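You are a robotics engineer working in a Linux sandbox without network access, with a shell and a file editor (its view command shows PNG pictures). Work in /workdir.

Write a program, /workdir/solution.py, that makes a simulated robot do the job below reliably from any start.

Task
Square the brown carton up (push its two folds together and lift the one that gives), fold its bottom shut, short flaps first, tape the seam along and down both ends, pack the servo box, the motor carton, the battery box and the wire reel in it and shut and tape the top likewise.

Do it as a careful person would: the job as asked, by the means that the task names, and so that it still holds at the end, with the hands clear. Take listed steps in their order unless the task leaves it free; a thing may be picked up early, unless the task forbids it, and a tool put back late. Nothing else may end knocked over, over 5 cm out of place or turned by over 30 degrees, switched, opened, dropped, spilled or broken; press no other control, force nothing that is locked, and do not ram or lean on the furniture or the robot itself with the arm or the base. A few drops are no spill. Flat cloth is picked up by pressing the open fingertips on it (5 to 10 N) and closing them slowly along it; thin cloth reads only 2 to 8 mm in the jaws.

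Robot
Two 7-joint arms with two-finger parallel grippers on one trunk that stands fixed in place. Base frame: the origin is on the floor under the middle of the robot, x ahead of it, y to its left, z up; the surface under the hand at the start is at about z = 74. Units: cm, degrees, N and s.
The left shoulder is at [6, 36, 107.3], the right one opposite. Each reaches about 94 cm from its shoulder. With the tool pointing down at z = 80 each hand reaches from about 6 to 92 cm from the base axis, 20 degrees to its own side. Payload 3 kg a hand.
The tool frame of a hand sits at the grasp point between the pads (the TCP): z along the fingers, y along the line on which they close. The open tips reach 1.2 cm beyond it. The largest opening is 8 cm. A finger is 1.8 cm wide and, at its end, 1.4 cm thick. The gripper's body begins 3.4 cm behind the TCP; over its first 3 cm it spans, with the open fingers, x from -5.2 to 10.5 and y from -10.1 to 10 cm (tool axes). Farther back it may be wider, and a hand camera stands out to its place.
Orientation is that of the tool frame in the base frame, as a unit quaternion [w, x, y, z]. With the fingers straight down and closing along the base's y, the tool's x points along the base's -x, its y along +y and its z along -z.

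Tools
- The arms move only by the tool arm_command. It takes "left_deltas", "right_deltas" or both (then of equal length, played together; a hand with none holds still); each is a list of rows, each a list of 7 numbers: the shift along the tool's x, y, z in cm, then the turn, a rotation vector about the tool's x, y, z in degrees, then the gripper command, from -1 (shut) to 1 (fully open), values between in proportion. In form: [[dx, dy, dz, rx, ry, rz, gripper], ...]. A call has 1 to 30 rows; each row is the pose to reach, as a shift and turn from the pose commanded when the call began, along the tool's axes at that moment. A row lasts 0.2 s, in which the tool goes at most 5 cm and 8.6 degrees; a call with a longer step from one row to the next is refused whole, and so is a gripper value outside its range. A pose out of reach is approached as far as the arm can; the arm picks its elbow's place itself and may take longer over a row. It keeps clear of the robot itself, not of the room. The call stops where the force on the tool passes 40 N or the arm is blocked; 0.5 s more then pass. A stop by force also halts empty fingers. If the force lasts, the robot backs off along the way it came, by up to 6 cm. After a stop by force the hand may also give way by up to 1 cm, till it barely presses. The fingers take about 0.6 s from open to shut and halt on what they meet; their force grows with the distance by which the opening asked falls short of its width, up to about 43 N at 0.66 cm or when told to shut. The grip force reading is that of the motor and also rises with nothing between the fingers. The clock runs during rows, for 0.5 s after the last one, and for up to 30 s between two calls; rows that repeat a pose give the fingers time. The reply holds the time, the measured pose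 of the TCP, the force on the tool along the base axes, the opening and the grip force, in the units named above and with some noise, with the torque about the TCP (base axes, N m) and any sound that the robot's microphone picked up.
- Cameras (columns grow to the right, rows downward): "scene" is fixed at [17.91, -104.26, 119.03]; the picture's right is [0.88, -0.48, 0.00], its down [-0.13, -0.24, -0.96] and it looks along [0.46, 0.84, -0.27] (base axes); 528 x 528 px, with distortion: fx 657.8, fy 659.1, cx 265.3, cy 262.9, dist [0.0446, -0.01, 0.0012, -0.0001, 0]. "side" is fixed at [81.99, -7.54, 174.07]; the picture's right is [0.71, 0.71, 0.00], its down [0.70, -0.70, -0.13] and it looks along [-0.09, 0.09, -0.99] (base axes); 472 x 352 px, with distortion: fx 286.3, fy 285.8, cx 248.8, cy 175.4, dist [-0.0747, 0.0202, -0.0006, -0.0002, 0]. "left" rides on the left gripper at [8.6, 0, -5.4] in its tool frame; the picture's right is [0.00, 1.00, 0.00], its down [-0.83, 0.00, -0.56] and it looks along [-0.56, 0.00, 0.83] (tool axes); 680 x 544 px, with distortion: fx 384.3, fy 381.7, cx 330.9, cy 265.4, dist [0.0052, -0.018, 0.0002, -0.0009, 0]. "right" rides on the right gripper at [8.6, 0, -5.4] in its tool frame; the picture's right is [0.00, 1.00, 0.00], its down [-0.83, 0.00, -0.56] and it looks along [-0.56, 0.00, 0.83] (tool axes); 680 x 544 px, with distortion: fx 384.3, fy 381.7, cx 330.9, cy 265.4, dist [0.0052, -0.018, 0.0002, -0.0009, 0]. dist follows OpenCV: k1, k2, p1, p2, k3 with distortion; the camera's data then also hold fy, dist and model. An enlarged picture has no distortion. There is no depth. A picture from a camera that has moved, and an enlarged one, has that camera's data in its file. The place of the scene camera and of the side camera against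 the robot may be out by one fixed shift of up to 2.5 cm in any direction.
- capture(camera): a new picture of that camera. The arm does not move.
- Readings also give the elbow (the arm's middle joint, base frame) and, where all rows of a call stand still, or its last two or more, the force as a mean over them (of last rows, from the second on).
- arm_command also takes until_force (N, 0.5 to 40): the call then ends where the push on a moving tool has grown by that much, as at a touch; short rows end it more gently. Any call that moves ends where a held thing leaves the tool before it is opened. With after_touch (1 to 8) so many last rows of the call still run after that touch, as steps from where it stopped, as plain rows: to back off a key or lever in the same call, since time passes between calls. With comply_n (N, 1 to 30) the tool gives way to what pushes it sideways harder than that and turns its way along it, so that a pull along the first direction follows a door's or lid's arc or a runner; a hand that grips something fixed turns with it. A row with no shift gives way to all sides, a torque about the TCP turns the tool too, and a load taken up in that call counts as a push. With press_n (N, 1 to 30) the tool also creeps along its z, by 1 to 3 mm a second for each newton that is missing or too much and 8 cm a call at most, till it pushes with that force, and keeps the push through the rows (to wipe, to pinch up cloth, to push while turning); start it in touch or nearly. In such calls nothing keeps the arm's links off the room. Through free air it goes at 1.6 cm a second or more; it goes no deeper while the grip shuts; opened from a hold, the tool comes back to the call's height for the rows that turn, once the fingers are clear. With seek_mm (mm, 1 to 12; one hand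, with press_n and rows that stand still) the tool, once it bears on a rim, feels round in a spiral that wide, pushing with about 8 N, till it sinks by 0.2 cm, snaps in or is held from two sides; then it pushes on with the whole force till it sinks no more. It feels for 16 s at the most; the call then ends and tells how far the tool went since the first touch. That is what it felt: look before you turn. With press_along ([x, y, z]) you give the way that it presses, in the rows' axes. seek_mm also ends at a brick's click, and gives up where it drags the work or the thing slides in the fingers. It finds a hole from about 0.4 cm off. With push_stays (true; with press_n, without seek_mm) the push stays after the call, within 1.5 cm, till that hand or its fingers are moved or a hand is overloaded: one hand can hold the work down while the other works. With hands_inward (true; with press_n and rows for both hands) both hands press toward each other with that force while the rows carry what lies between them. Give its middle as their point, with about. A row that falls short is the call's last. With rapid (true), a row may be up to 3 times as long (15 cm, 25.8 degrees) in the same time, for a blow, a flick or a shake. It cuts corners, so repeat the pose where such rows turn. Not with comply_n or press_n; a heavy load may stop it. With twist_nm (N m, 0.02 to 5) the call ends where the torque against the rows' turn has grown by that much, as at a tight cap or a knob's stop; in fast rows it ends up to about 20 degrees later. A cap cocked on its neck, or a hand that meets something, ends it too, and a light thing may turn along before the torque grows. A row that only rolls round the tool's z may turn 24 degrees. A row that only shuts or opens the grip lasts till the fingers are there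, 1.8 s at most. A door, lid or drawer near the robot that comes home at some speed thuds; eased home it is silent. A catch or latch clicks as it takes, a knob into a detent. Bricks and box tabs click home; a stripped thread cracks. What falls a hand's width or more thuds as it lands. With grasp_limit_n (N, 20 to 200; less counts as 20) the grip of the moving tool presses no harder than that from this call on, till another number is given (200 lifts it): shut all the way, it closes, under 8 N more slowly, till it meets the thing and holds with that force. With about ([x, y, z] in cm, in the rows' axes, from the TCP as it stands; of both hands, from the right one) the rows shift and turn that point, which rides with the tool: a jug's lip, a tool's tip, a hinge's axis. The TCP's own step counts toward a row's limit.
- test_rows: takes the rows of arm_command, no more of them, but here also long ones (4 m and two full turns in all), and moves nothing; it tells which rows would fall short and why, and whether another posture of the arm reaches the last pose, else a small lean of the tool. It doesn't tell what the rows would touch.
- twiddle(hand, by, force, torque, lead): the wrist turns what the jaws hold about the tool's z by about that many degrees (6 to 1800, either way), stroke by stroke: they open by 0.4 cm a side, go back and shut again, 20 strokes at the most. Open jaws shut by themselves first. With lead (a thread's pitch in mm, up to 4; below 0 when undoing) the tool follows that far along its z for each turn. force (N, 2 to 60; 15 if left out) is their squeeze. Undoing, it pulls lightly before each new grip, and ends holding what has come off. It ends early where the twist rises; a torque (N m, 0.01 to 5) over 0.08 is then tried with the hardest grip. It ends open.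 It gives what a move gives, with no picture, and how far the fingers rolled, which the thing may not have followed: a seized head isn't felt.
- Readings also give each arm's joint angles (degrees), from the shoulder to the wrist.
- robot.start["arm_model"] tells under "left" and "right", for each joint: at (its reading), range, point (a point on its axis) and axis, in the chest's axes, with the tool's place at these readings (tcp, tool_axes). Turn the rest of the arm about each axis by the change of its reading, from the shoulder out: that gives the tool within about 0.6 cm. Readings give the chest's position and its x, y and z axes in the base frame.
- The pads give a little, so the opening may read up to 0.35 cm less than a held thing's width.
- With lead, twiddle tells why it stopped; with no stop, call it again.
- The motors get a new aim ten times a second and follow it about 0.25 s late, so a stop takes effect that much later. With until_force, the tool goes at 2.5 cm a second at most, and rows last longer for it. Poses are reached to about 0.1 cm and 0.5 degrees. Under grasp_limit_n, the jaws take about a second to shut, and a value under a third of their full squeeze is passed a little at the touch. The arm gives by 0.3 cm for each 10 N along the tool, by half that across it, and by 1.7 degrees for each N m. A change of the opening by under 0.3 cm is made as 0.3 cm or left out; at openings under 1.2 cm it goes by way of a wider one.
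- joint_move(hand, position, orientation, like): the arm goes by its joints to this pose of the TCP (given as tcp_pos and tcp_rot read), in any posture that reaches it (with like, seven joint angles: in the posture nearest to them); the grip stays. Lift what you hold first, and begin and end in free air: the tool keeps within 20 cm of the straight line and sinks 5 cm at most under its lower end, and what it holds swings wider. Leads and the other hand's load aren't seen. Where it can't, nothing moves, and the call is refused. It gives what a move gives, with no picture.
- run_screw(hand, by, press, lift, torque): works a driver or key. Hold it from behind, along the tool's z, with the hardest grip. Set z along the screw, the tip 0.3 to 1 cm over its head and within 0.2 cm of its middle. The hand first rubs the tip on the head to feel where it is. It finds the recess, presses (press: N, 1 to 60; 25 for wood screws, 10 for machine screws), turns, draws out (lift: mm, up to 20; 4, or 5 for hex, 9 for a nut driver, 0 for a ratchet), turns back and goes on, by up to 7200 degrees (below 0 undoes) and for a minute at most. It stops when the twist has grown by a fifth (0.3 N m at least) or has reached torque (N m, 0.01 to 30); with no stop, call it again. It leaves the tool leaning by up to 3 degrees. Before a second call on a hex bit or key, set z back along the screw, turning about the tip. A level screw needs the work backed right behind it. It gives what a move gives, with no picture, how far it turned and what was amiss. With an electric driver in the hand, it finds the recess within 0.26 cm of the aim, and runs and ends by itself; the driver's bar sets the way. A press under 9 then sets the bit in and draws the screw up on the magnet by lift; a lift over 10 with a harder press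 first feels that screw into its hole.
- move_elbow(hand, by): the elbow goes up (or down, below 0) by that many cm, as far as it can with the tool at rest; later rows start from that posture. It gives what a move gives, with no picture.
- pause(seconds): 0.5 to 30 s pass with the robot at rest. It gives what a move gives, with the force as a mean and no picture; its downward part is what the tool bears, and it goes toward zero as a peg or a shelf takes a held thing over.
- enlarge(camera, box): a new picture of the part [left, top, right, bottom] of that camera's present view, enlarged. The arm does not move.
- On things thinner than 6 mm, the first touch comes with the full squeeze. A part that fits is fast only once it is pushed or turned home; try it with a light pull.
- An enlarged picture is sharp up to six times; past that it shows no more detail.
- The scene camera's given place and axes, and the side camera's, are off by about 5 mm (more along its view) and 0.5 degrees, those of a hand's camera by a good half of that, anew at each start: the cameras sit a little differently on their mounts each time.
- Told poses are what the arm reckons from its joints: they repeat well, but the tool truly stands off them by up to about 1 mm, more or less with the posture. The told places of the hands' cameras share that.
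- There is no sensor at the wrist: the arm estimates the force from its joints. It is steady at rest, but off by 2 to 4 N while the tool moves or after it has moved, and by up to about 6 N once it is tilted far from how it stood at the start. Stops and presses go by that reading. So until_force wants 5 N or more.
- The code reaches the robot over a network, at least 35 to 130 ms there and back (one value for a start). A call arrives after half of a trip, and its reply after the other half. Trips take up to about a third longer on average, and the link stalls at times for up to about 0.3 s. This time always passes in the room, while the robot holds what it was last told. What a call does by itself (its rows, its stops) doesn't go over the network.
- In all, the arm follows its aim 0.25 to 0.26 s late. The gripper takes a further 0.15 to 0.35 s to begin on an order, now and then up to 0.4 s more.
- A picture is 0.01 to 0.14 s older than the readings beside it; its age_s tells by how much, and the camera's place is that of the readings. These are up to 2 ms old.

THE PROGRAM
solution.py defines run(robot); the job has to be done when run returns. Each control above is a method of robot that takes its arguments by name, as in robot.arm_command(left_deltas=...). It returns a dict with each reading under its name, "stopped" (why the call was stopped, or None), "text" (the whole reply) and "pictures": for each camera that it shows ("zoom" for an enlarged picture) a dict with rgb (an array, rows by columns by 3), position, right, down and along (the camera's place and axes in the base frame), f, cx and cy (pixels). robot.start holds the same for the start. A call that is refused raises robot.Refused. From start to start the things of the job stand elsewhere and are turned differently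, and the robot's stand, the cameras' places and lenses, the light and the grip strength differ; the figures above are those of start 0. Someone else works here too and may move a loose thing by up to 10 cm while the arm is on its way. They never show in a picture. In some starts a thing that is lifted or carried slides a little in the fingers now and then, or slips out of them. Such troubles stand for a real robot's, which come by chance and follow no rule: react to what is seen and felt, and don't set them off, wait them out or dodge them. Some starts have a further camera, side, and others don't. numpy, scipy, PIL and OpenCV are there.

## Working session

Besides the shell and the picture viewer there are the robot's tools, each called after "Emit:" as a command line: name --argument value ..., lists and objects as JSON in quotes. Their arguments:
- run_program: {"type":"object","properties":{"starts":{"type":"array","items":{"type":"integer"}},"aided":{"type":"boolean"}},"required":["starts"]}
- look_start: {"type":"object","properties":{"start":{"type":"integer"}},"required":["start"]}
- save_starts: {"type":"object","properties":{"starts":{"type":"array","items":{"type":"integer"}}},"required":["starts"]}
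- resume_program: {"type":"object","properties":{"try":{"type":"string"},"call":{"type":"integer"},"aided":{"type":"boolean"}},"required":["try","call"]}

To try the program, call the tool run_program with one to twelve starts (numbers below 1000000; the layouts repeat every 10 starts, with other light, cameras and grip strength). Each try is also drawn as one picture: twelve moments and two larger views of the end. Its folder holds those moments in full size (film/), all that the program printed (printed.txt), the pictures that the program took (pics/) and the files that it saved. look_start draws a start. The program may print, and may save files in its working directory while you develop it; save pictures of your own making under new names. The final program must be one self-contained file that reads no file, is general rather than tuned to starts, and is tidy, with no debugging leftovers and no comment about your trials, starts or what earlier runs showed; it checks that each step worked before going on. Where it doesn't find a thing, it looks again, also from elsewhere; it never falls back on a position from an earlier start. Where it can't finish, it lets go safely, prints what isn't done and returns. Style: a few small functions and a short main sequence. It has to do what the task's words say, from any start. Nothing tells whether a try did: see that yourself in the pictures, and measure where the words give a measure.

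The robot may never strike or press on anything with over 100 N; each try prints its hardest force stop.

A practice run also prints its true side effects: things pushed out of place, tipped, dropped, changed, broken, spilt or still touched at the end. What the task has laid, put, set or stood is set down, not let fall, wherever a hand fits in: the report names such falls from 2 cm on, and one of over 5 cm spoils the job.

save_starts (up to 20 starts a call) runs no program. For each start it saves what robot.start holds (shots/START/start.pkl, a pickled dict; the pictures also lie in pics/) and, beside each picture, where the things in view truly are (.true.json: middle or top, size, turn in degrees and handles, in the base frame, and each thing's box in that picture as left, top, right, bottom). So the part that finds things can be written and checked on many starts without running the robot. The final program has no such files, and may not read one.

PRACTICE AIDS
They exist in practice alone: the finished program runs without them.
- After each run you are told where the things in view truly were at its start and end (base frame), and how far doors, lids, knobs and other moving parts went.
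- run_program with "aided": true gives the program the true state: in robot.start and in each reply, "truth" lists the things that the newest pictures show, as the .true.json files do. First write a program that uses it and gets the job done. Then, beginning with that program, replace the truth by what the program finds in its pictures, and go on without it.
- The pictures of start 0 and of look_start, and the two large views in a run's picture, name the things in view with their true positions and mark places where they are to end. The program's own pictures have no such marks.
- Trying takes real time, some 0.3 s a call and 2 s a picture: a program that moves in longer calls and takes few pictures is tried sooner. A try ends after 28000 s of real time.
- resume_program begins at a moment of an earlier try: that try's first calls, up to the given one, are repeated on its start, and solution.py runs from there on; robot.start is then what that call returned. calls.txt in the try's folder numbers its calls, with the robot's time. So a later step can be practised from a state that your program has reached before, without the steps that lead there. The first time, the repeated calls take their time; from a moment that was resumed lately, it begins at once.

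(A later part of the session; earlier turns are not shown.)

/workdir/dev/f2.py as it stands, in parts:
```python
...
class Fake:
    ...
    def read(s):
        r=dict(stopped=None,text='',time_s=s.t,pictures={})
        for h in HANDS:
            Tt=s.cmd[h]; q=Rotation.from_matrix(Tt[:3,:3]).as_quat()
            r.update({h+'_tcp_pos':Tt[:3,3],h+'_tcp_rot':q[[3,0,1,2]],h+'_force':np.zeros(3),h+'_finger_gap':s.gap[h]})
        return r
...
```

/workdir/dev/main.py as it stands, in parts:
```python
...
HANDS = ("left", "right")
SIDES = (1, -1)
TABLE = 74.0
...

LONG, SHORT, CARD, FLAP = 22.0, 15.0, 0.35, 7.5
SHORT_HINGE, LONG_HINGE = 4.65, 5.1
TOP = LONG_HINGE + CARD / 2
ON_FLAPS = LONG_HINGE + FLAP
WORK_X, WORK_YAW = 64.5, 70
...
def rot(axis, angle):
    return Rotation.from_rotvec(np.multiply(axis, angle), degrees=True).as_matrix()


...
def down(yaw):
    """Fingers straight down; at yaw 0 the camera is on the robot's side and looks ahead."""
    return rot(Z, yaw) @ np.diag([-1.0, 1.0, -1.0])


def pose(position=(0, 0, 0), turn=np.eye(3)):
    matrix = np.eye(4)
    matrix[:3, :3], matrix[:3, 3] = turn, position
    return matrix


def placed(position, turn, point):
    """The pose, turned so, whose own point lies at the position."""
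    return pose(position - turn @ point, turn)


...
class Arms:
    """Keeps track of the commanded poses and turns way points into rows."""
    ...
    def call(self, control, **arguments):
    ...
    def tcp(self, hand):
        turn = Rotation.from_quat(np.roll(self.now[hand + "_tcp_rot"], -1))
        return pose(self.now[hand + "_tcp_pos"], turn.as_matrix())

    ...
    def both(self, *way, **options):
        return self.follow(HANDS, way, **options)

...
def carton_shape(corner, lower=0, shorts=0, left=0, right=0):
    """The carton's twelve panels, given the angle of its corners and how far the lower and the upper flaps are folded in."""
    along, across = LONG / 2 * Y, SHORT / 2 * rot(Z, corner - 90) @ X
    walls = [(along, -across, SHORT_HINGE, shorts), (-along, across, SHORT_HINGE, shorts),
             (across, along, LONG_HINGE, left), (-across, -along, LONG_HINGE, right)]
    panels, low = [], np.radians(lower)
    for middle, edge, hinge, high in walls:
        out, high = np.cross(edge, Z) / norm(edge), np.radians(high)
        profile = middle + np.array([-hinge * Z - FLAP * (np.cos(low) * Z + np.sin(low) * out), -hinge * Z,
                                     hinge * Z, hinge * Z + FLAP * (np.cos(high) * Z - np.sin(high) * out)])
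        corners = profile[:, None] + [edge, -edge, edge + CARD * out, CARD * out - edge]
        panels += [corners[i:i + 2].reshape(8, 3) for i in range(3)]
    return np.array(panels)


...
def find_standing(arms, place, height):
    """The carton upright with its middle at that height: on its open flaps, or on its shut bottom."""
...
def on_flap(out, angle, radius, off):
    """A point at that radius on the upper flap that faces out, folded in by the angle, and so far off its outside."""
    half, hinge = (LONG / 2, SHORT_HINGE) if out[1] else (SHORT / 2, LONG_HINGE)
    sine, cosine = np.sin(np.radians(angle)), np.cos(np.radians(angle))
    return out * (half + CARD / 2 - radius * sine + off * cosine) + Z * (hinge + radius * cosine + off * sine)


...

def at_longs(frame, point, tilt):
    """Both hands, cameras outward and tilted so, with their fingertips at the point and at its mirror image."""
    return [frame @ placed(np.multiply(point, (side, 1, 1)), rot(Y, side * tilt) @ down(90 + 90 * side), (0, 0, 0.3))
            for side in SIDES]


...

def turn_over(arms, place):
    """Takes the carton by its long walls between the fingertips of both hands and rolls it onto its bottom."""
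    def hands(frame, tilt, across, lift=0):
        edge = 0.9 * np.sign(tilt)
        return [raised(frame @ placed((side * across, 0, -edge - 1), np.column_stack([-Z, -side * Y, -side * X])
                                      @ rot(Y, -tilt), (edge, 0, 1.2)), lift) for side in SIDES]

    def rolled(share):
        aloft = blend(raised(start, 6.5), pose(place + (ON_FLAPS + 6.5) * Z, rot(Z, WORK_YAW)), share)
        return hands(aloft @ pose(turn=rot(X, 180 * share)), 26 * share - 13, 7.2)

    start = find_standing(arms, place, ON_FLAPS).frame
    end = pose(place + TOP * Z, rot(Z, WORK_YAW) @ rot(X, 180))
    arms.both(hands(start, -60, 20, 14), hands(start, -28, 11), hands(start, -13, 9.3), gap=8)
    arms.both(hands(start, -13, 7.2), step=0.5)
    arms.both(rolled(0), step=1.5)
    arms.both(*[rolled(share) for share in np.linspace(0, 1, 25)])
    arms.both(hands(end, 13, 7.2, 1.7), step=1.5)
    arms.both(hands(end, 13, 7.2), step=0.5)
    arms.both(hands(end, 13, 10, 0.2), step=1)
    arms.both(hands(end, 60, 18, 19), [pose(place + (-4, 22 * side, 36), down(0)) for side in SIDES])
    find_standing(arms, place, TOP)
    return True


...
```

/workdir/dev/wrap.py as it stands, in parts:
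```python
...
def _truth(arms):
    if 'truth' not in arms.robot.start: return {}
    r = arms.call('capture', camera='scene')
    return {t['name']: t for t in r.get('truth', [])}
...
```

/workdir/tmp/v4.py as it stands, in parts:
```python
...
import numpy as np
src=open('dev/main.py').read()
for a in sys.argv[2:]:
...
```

View /workdir/tmp/m.png

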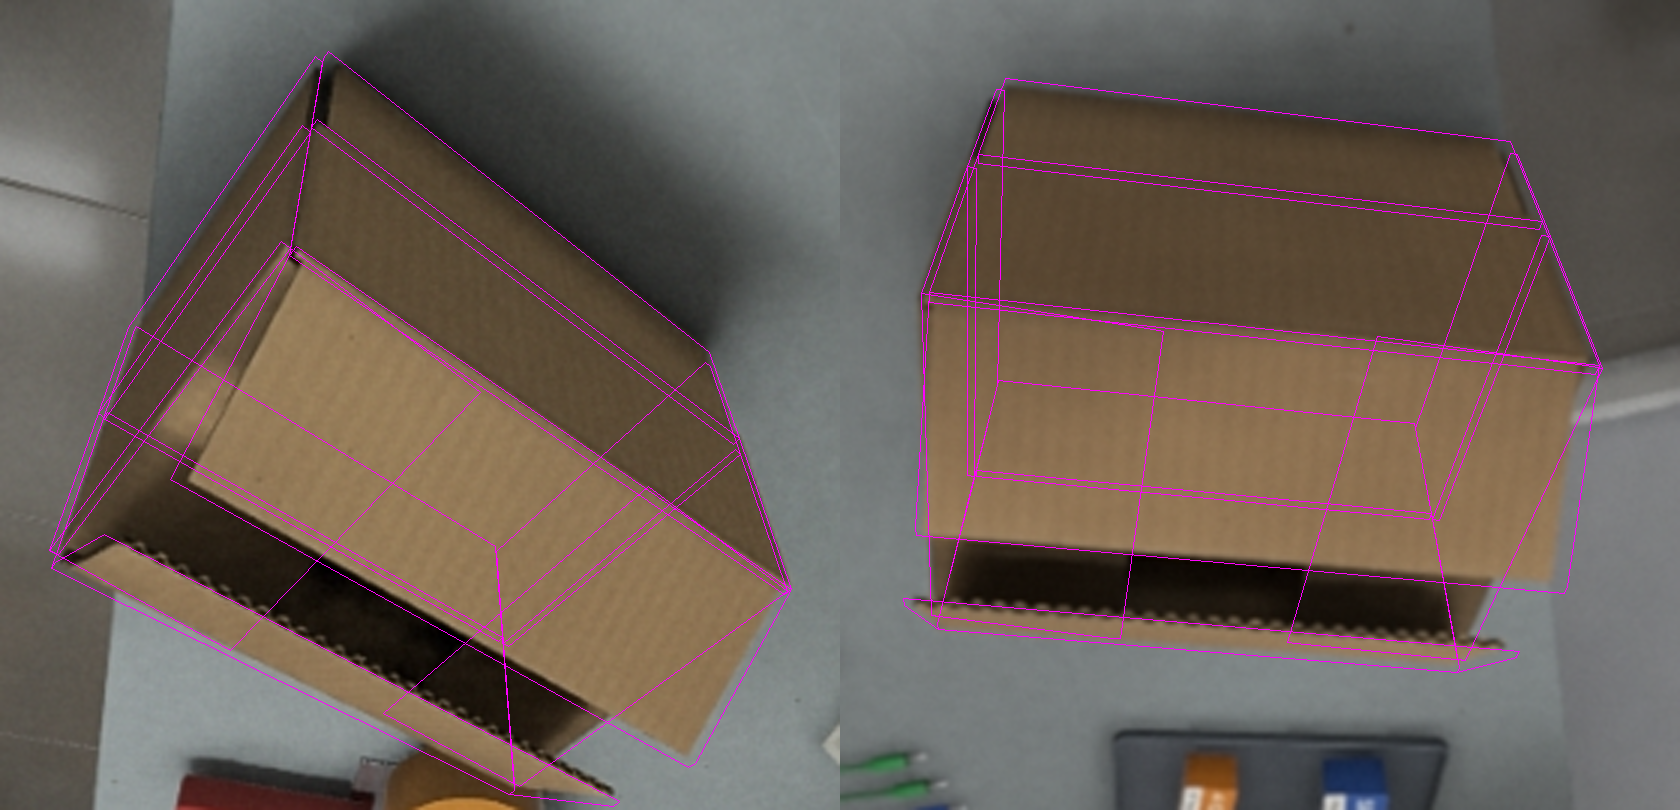

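```bash
cd /workdir && python3 - <<'E'
p='dev/main.py'; s=open(p).read()
def rep(a,b,n=1):
    global s
    assert s.count(a)>=1,a
    s=s.replace(a,b)
rep('''        profile = middle + np.array([-hinge * Z - FLAP * (np.cos(low) * Z + np.sin(low) * out), -hinge * Z,
                                     hinge * Z, hinge * Z + FLAP * (np.cos(high) * Z - np.sin(high) * out)])
        corners = profile[:, None] + [edge, -edge, edge + CARD * out, CARD * out - edge]
        panels += [corners[i:i + 2].reshape(8, 3) for i in range(3)]
''','''        profile = middle + out * CARD / 2 + [-hinge * Z - FLAP * (np.cos(low) * Z + np.sin(low) * out), -hinge * Z,
                                             hinge * Z, hinge * Z + FLAP * (np.cos(high) * Z - np.sin(high) * out)]
        for i, inset in enumerate((0.5, 0, 0.5)):
            half = edge * (1 - inset / norm(edge))
            panels.append(np.vstack([profile[i:i + 2] + half, profile[i:i + 2] - half]))
''')
rep("22.0, 15.0, 0.35, 7.5","22.0, 15.0, 0.35, 7.4")
rep("ON_FLAPS = LONG_HINGE + FLAP","ON_FLAPS = 12.6")
open(p,'w').write(s)
E
python3 tmp/v4.py runs/039_start7
cat > dev/x1.py <<'E'
def state(arms, tag):
    T = _truth(arms) or {t['name']: t for t in arms.call('capture', camera='scene').get('truth', [])}
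    f = {n.split()[2]: v['now'] for n, v in T.items() if 'top flap' in n}
    p = [v['pivot'] for n, v in T.items() if n.endswith('back top flap')]
    print('STATE', tag, f, p)
def run(robot):
    arms = Arms(robot)
    for h in HANDS: arms.aim[h] = arms.tcp(h)
    frame = pose((65.1, -6.3, TABLE + TOP), rot(Z, 70))
    def hands(angle, radius, shift=0):
        return at_longs(frame, on_flap(X, angle, radius, 1.2) + shift, np.interp(angle, (0, 70), (8, 28)))
    state(arms, 0)
    arms.both(at_longs(frame, (19, 0, 16), 28), at_longs(frame, (17.5, 0, 6), 28), gap=5)
    arms.both(at_longs(frame, (14.8, 0, 5.6), 28), at_longs(frame, (12.6, 0, 9), 22), step=1.2); state(arms, 1)
    for a in (-12, 5, 23, 40, 58, 75):
        arms.both(hands(a, np.interp(a, (30, 80), (6, 4.6))), step=1.2); state(arms, a)
E
cat dev/main.py dev/wrap.py dev/x1.py > solution.py
```

```text
83 [64.4 -6.  70.  82.7  1.3  2.2  2.6] 0.974 | yaw 250.0 {'b': -0.6, 'f': 0.1, 'r': 0.0, 'l': 0.0} [0, 0]
96 [ 64.8  -6.   69.8  87.4 108.8   0.    1.4] 0.969 | yaw 249.0 {'b': -1.4, 'f': -1.4, 'r': 92.7, 'l': 87.9} [0, 0]
109 [64.7 -5.8 68.2 87.9 92.5 56.7 55.6] 0.965 | yaw 248.0 {'b': 52.7, 'f': 52.7, 'r': 90.3, 'l': 88.8} [0, 0]
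159 [ 64.9  -5.9  68.6  88.1 101.1 105.9 104.9] 0.96 | yaw 249.0 {'b': 90.2, 'f': 90.3, 'r': 90.3, 'l': 90.0} [288, 0]
177 [64.8 -6.2 69.2 92.6  1.4  4.1  3.2] 0.972 | yaw 69.0 {'b': -0.2, 'f': 1.2, 'l': -0.0, 'r': -0.0} [0, 0]
191 [ 64.8  -6.1  70.3  92.7   1.2 -69.2 -68.9] 0.969 | yaw 70.0 {'b': -66.6, 'l': -0.0, 'f': -66.7, 'r': -0.0} [0, 0]
215 [ 64.7  -6.1  70.4  92.5   1.3 -69.6 -68.1] 0.948 | yaw 70.0 {'b': -66.5, 'l': -0.0, 'f': -66.6, 'r': -0.0} [0, 0]
239 [ 64.7  -6.2  70.5  92.6   1.3 -69.3 -68.4] 0.935 | yaw 70.0 {'b': -66.4, 'l': -0.0, 'f': -66.5, 'r': -0.0} [0, 0]
266 [ 64.8  -6.2  70.7  92.3   1.3 -69.8 -68.5] 0.94 | yaw 70.0 {'b': -66.4, 'l': -0.0, 'f': -66.5, 'r': -0.0} [0, 0]
279 [ 65.1  -6.4  70.1  92.6 107.2 -69.2 -68.8] 0.939 | yaw 70.0 {'b': -66.2, 'f': -66.4, 'l': 88.8, 'r': 85.2} [0, 0]
293 [66.2 -3.3 71.4 92.3 84.8 44.8 20.9] 0.951 | yaw 72.0 {'f': 43.6, 'b': 17.8, 'l': 88.7, 'r': 86.9} [0, 0]
```

Emit:
resume_program --try "039_start7" --call 278 --aided true

```text
start 7: the program ran to its end; ended at 458 s after 16 calls; force stops 0; side effects: sp carton back top is still touched; sp carton front top is still touched; picture: runs/040_start7/film.png
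truly, at the start (base frame, cm): brown carton middle [71.0, 0.5, 74.2], turned -90.0 degrees; servo box middle [66.9, 36.7, 76.1], turned 76.0 degrees; brown carton inside top [66.5, 0.5, 81.8], turned -90.0 degrees; motor carton middle [69.9, 45.0, 75.9], turned 158.0 degrees; battery box middle [77.1, 33.4, 76.0], turned 67.0 degrees; wire reel middle [80.1, 41.9, 76.0], turned 72.0 degrees; brown carton back bottom flap middle [62.1, -14.5, 75.1], turned to 0.0 degrees (shut 90.0, open 0.0); brown carton front bottom flap middle [62.1, 0.5, 74.2], turned to 0.0 degrees (shut 90.0, open 0.0); brown carton left bottom flap middle [62.5, 4.0, 74.8], turned to 0.0 degrees (shut 90.0, open 0.0); brown carton right bottom flap middle [62.5, -18.0, 74.4], turned to -0.0 degrees (shut 90.0, open 0.0); brown carton back wall middle [71.0, -14.5, 75.1], turned to 178.0 degrees (shut 90.0, open 0.0); brown carton left wall middle [71.0, 4.0, 74.8], turned to 2.0 degrees (shut 90.0, open 0.0); brown carton right wall middle [71.0, -18.1, 74.4], turned to 2.0 degrees (shut 90.0, open 0.0); spares tray middle [73.5, 39.2, 74.6], turned 72.0 degrees; brown carton back top flap middle [79.9, -14.5, 75.1], turned to 0.0 degrees (shut 90.0, open 0.0); brown carton front top flap middle [79.9, 0.5, 74.2], turned to 0.0 degrees (shut 90.0, open 0.0)
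truly, at the end (base frame, cm): brown carton middle [68.4, 3.9, 79.2], turned -20.0 degrees; servo box middle [67.5, 0.2, 76.1], turned 72.0 degrees; brown carton inside top [65.8, -3.3, 74.8], turned -20.0 degrees; motor carton middle [65.0, -7.0, 75.8], turned -107.0 degrees; battery box middle [77.1, 33.4, 76.0], turned 67.0 degrees; wire reel middle [67.4, 0.1, 79.4], turned 49.0 degrees; brown carton back top flap middle [64.6, -8.0, 86.8], turned to 48.5 degrees (shut 90.0, open 0.0); brown carton front top flap middle [67.1, 0.4, 85.0], turned to 79.9 degrees (shut 90.0, open 0.0); brown carton left top flap middle [59.1, -0.8, 84.0], turned to 89.4 degrees (shut 90.0, open 0.0); brown carton back wall middle [63.7, -10.7, 79.2], turned to 92.0 degrees (shut 90.0, open 0.0); brown carton front bottom flap middle [67.1, 0.3, 74.2], turned to 90.1 degrees (shut 90.0, open 0.0); brown carton back bottom flap middle [64.9, -7.1, 74.2], turned to 90.0 degrees (shut 90.0, open 0.0); brown carton right wall middle [76.5, -7.2, 79.2], turned to 88.0 degrees (shut 90.0, open 0.0); brown carton left wall middle [55.5, 0.4, 79.2], turned to 88.0 degrees (shut 90.0, open 0.0); brown carton left bottom flap middle [59.1, -0.8, 74.6], turned to 89.8 degrees (shut 90.0, open 0.0); red tape gun middle [72.0, -39.1, 76.9], turned 0.0 degrees
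truly, parts that move: brown carton back bottom flap turns from 90 (shut) to 0 (open) degrees: 0 at the start, -2.3 to 90.3 on the way, 90 at the end; brown carton front bottom flap turns from 90 (shut) to 0 (open) degrees: 0 at the start, -1.5 to 90.3 on the way, 90.1 at the end; brown carton left bottom flap turns from 90 (shut) to 0 (open) degrees: 0 at the start, 0 to 144.1 on the way, 89.8 at the end; brown carton right bottom flap turns from 90 (shut) to 0 (open) degrees: -0 at the start, -0 to 152.2 on the way, 89.8 at the end; brown carton back wall turns from 90 (shut) to 0 (open) degrees: 178 at the start, 45 to 178 on the way, 92 at the end; brown carton left wall turns from 90 (shut) to 0 (open) degrees: 2 at the start, 2 to 135 on the way, 88 at the end; brown carton right wall turns from 90 (shut) to 0 (open) degrees: 2 at the start, 2 to 135 on the way, 88 at the end; brown carton back top flap turns from 90 (shut) to 0 (open) degrees: 0 at the start, -114.1 to 48.5 on the way, 48.5 at the end
STATE 0 {'back': -66.2, 'front': -66.4, 'left': 88.8, 'right': 85.2} [[62.6, -13.6, 84.3]]
  #2 t450 run:787  l[71.1 10.3 85.5] F[-1  0 -1] g4.9 r[ 59.  -22.8  85.5] F[2 1 1] g4.99
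  #3 t452 run:788  l[69.5  5.8 88.6] F[-1  1 -1] g4.9 r[ 60.7 -18.2  88.6] F[2 0 0] g4.99
STATE 1 {'back': -36.2, 'front': -38.2, 'left': 88.7} [[62.6, -13.6, 84.3]]
  #5 t453 run:790  l[68.6  3.3 90.3] F[ 0  0 -2] g4.87 r[ 61.6 -15.8  90.3] F[ 2 -2  2] g4.99
STATE -12 {'back': -11.3, 'front': -12.6, 'left': 88.6} [[62.6, -13.6, 84.3]]
  #7 t454 run:790  l[68.   1.6 90.8] F[ 0  1 -1] g4.9 r[ 62.2 -14.2  90.8] F[ 0 -4  2] g4.99
STATE 5 {'front': 7.0, 'back': 3.0, 'left': 88.6} [[62.6, -13.3, 84.3]]
  #9 t455 run:790  l[67.4 -0.1 90.6] F[ 0  2 -1] g4.9 r[ 62.8 -12.4  90.7] F[ 1 -3  2] g4.99
STATE 23 {'back': 3.4, 'front': 40.8, 'left': 88.6} [[63.3, -11.5, 84.3]]
  #11 t456 run:790  l[67.  -1.4 90.1] F[1 5 2] g4.87 r[ 63.4 -11.2  89.9] F[-1 -5  3] g4.99
STATE 40 {'back': 10.3, 'front': 53.5, 'left': 88.7} [[63.7, -10.7, 84.3]]
  #13 t457 run:790  l[66.5 -2.4 88.6] F[0 2 1] g4.9 r[ 63.8 -10.   88.6] F[1 0 5] g5.02
STATE 58 {'back': 31.3, 'front': 67.3, 'left': 89.0} [[63.7, -10.7, 84.3]]
  #15 t458 run:790  l[66.4 -2.9 87.2] F[2 2 4] g4.87 r[63.9 -9.6 87.4] F[1 3 8] g5.02
STATE 75 {'back': 48.4, 'front': 79.9, 'left': 89.4} [[63.7, -10.7, 84.3]]
```

```bash
cd /workdir && python3 - <<'E'
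p='dev/main.py'; s=open(p).read()
a=s.index('def at_longs('); b=s.index('def turn_over(')
s=s[:a]+'''def at_long(frame, side, point, tilt):
    """A hand, camera outward and tilted so, with its fingertips at the point, mirrored to its own side."""
    return frame @ placed(point * (side, 1, 1), rot(Y, side * tilt) @ down(90 + 90 * side), (0, 0, 0.3))


def fold_longs(arms, place, height):
    """Folds both long flaps down and holds them there, so that they spring back only to a low roof.

    Spread flaps would shove the light carton about, so the left one goes first and then holds it down.
    """
    def hands(angles, shift=0):
        return [at_long(carton.frame, side, on_flap(X, a, np.interp(a, (-70, -40, 30, 80), (7.5, 6, 6, 4.6)), 1.2) + shift,
                        np.interp(a, (-60, -12, 0, 70), (28, 8, 8, 28))) for side, a in zip(SIDES, angles)]

    carton = find_standing(arms, place, height)
    if min(carton.longs) > 38:
        return True
    start = np.full(2, min(*carton.longs, 0) - 14)
    stages = [(-15, -22), (30, -22), (60, -35), (85, -50), (97, -50), (97, 70)] if start[0] < -45 else []
    stages = [start, *stages, (93, 93)]
    arms.both(hands(start, 3 * X + 9 * Z), hands(start), gap=5)
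    for a, b in zip(stages, stages[1:]):
        arms.both(*map(hands, np.linspace(a, b, int(np.abs(np.subtract(a, b)).max() / 8) + 2)[1:]), step=1.2)
        state(arms, b)
    arms.call("pause", seconds=8)
    arms.both(*[hands((a, a)) for a in (70, 50, 30)], hands((20, 20), 8 * (X + Z)), step=2)


def spread_longs(arms, place):
    """Bends the long top flaps outward, so that a hand can go down into the carton."""
    def hands(angle, radius, lift=0):
        point = on_flap(X, angle, radius, -1.2) + lift * Z
        return [at_long(carton.frame, side, point, np.interp(angle, (-90, 0), (-5, 12))) for side in SIDES]

    carton = find_standing(arms, place, TOP)
    if max(carton.longs) < -55:
        return True
    arms.both(hands(8, 6.3, 9), gap=5)
    arms.both(hands(8, 6.3), step=2)
    arms.both(*[hands(a, np.interp(a, (-80, -20), (5.5, 6.3))) for a in np.linspace(8, -116, 15)], step=1.2)
    arms.call("pause", seconds=5)
    arms.both(*[hands(a, 5.5) for a in (-90, -65, -40)], hands(-40, 5.5, 10), step=2)


'''+s[b:]
open(p,'w').write(s)
E
cat > dev/x1.py <<'E'
def state(arms, tag):
    T = _truth(arms) or {t['name']: t for t in arms.call('capture', camera='scene').get('truth', [])}
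    f = {n.split()[2]: v['now'] for n, v in T.items() if 'top flap' in n}
    p = [v['pivot'] for n, v in T.items() if n.endswith('back top flap')]
    print('STATE', tag, f, p)
def run(robot):
    arms = Arms(robot); place = np.array([64.5, -6, 74])
    fold_longs(arms, place, TOP); print(fold_longs(arms, place, TOP)); state(arms, 'end')
E
cat dev/main.py dev/wrap.py dev/x1.py > solution.py
```

```text
(no output)
```

Emit:
resume_program --try "039_start7" --call 278 --aided true

```text
start 7: the program ran to its end; ended at 485 s after 30 calls; force stops 0; side effects: none; picture: runs/041_start7/film.png
truly, at the start (base frame, cm): brown carton middle [71.0, 0.5, 74.2], turned -90.0 degrees; servo box middle [66.9, 36.7, 76.1], turned 76.0 degrees; brown carton inside top [66.5, 0.5, 81.8], turned -90.0 degrees; motor carton middle [69.9, 45.0, 75.9], turned 158.0 degrees; battery box middle [77.1, 33.4, 76.0], turned 67.0 degrees; wire reel middle [80.1, 41.9, 76.0], turned 72.0 degrees; brown carton back bottom flap middle [62.1, -14.5, 75.1], turned to 0.0 degrees (shut 90.0, open 0.0); brown carton front bottom flap middle [62.1, 0.5, 74.2], turned to 0.0 degrees (shut 90.0, open 0.0); brown carton left bottom flap middle [62.5, 4.0, 74.8], turned to 0.0 degrees (shut 90.0, open 0.0); brown carton right bottom flap middle [62.5, -18.0, 74.4], turned to -0.0 degrees (shut 90.0, open 0.0); brown carton back wall middle [71.0, -14.5, 75.1], turned to 178.0 degrees (shut 90.0, open 0.0); brown carton left wall middle [71.0, 4.0, 74.8], turned to 2.0 degrees (shut 90.0, open 0.0); brown carton right wall middle [71.0, -18.1, 74.4], turned to 2.0 degrees (shut 90.0, open 0.0); spares tray middle [73.5, 39.2, 74.6], turned 72.0 degrees; brown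 carton back top flap middle [79.9, -14.5, 75.1], turned to 0.0 degrees (shut 90.0, open 0.0); brown carton front top flap middle [79.9, 0.5, 74.2], turned to 0.0 degrees (shut 90.0, open 0.0)
truly, at the end (base frame, cm): brown carton middle [67.2, 0.8, 79.2], turned -20.0 degrees; motor carton middle [63.9, -10.1, 75.8], turned -107.0 degrees; battery box middle [77.1, 33.4, 76.0], turned 67.0 degrees; wire reel middle [66.2, -3.0, 79.4], turned 49.0 degrees; brown carton back top flap middle [63.5, -11.4, 87.1], turned to 43.7 degrees (shut 90.0, open 0.0); brown carton front top flap middle [66.3, -1.7, 87.0], turned to 44.0 degrees (shut 90.0, open 0.0); brown carton left top flap middle [58.0, -3.9, 84.0], turned to 88.7 degrees (shut 90.0, open 0.0); brown carton right top flap middle [71.8, -9.2, 84.0], turned to 88.5 degrees (shut 90.0, open 0.0); brown carton back wall middle [62.6, -13.8, 79.2], turned to 92.5 degrees (shut 90.0, open 0.0); brown carton left wall middle [54.4, -2.7, 79.2], turned to 87.5 degrees (shut 90.0, open 0.0)
truly, parts that move: brown carton back bottom flap turns from 90 (shut) to 0 (open) degrees: 0 at the start, 0 to 90 on the way, 90 at the end; brown carton front bottom flap turns from 90 (shut) to 0 (open) degrees: 0 at the start, 0 to 90.2 on the way, 90.1 at the end; brown carton left bottom flap turns from 90 (shut) to 0 (open) degrees: 0 at the start, 0 to 89.9 on the way, 89.8 at the end; brown carton right bottom flap turns from 90 (shut) to 0 (open) degrees: -0 at the start, -0 to 89.9 on the way, 89.8 at the end; brown carton back wall turns from 90 (shut) to 0 (open) degrees: 178 at the start, 92.5 to 178 on the way, 92.5 at the end; brown carton left wall turns from 90 (shut) to 0 (open) degrees: 2 at the start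, 2 to 87.5 on the way, 87.5 at the end; brown carton right wall turns from 90 (shut) to 0 (open) degrees: 2 at the start, 2 to 87.5 on the way, 87.5 at the end; brown carton back top flap turns from 90 (shut) to 0 (open) degrees: 0 at the start, -66.2 to 90.3 on the way, 43.7 at the end
  #1 t447 rest:308  l[ 59.8  11.7 121.3] F[-2  0 -1] g8.0 r[ 59.8 -23.6 121.3] F[ 1 -1  1] g8.0
  #2 t449 rest:310 joint_move l[ 59.8  11.6 121.3] F[-2  0 -1] g8.0
  #3 t450 rest:310 joint_move r[ 59.8 -23.6 121.3] F[ 2 -1  1] g8.0
  fit1 card [ 65.16  -6.35  69.99  92.76 105.85 -68.58 -68.95] overlap 0.939 (0.9s)
  #7 t454 fold_longs:525  l[70.4  8.1 84.4] F[ 0  0 -1] g4.9 r[ 59.8 -20.8  84.4] F[2 1 1] g4.99
  #8 t456 fold_longs:527  l[68.8  3.5 90.2] F[-1  2 -2] g4.9 r[ 61.4 -16.7  89.8] F[-1 -1  1] g4.99
STATE (-15, -22) {'back': -19.0, 'front': -15.4, 'right': 85.1, 'left': 88.7} [[62.6, -13.7, 84.3]]
  #10 t458 fold_longs:527  l[67.2 -0.8 90.5] F[0 2 1] g4.9 r[ 61.4 -16.8  89.8] F[-1 -1  1] g4.99
STATE (30, -22) {'back': -18.6, 'front': 29.4, 'right': 85.1, 'left': 88.7} [[62.6, -13.8, 84.3]]
  #12 t460 fold_longs:527  l[66.5 -2.7 88.5] F[0 0 4] g4.87 r[ 61.  -17.9  88.9] F[1 0 2] g4.99
STATE (60, -35) {'front': 56.4, 'back': -29.3, 'right': 85.9, 'left': 88.8} [[62.5, -13.8, 84.3]]
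  #14 t461 fold_longs:527  l[66.3 -3.4 86.6] F[-1 -3  6] g4.87 r[ 60.5 -19.2  87.9] F[2 1 3] g4.99
STATE (85, -50) {'front': 80.9, 'back': -39.4, 'right': 88.7, 'left': 89.5} [[62.6, -13.8, 84.3]]
  #16 t462 fold_longs:527  l[66.2 -3.5 86. ] F[-3  2 11] g4.87 r[ 60.5 -19.1  88. ] F[2 1 3] g4.99
STATE (97, -50) {'front': 90.3, 'back': -39.4, 'right': 90.0, 'left': 90.1} [[62.6, -13.8, 84.3]]
  #18 t466 fold_longs:527  l[66.3 -3.5 86. ] F[-3  2 11] g4.87 r[63.9 -9.8 87.8] F[0 2 8] g4.99
STATE (97, 70) {'front': 90.3, 'back': 65.9, 'right': 90.0, 'left': 90.0} [[62.6, -13.8, 84.3]]
  #20 t467 fold_longs:527  l[66.3 -3.5 86. ] F[ 0 -2  5] g4.87 r[64.1 -9.4 85.9] F[-2  1  8] g5.02
STATE (93, 93) {'front': 90.2, 'back': 90.3, 'right': 90.0, 'left': 90.0} [[62.6, -13.8, 84.3]]
  #22 t476 fold_longs:529 pause l[66.3 -3.5 86. ] F[ 0 -2  4] g4.87 r[64.1 -9.4 85.9] F[-2  1  8] g5.02
  #23 t479 fold_longs:530  l[70.3  7.6 98.6] F[-1  0 -2] g4.9 r[ 60.1 -20.3  98.7] F[0 0 0] g4.99
  #24 t481 rest:308  l[ 59.8  11.6 121.2] F[-1 -2  0] g8.0 r[ 59.7 -23.7 121.2] F[0 1 1] g8.0
  #25 t482 rest:310 joint_move l[ 59.8  11.6 121.2] F[-1 -1  0] g8.0
  #26 t483 rest:310 joint_move r[ 59.8 -23.6 121.3] F[0 2 2] g8.0
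  fit2 card [65.11 -6.57 70.24 92.6  93.49 48.02 44.96] overlap 0.949 (0.8s)
True
STATE end {'back': 43.7, 'front': 44.0, 'left': 88.7, 'right': 88.5} [[62.6, -13.8, 84.3]]
```

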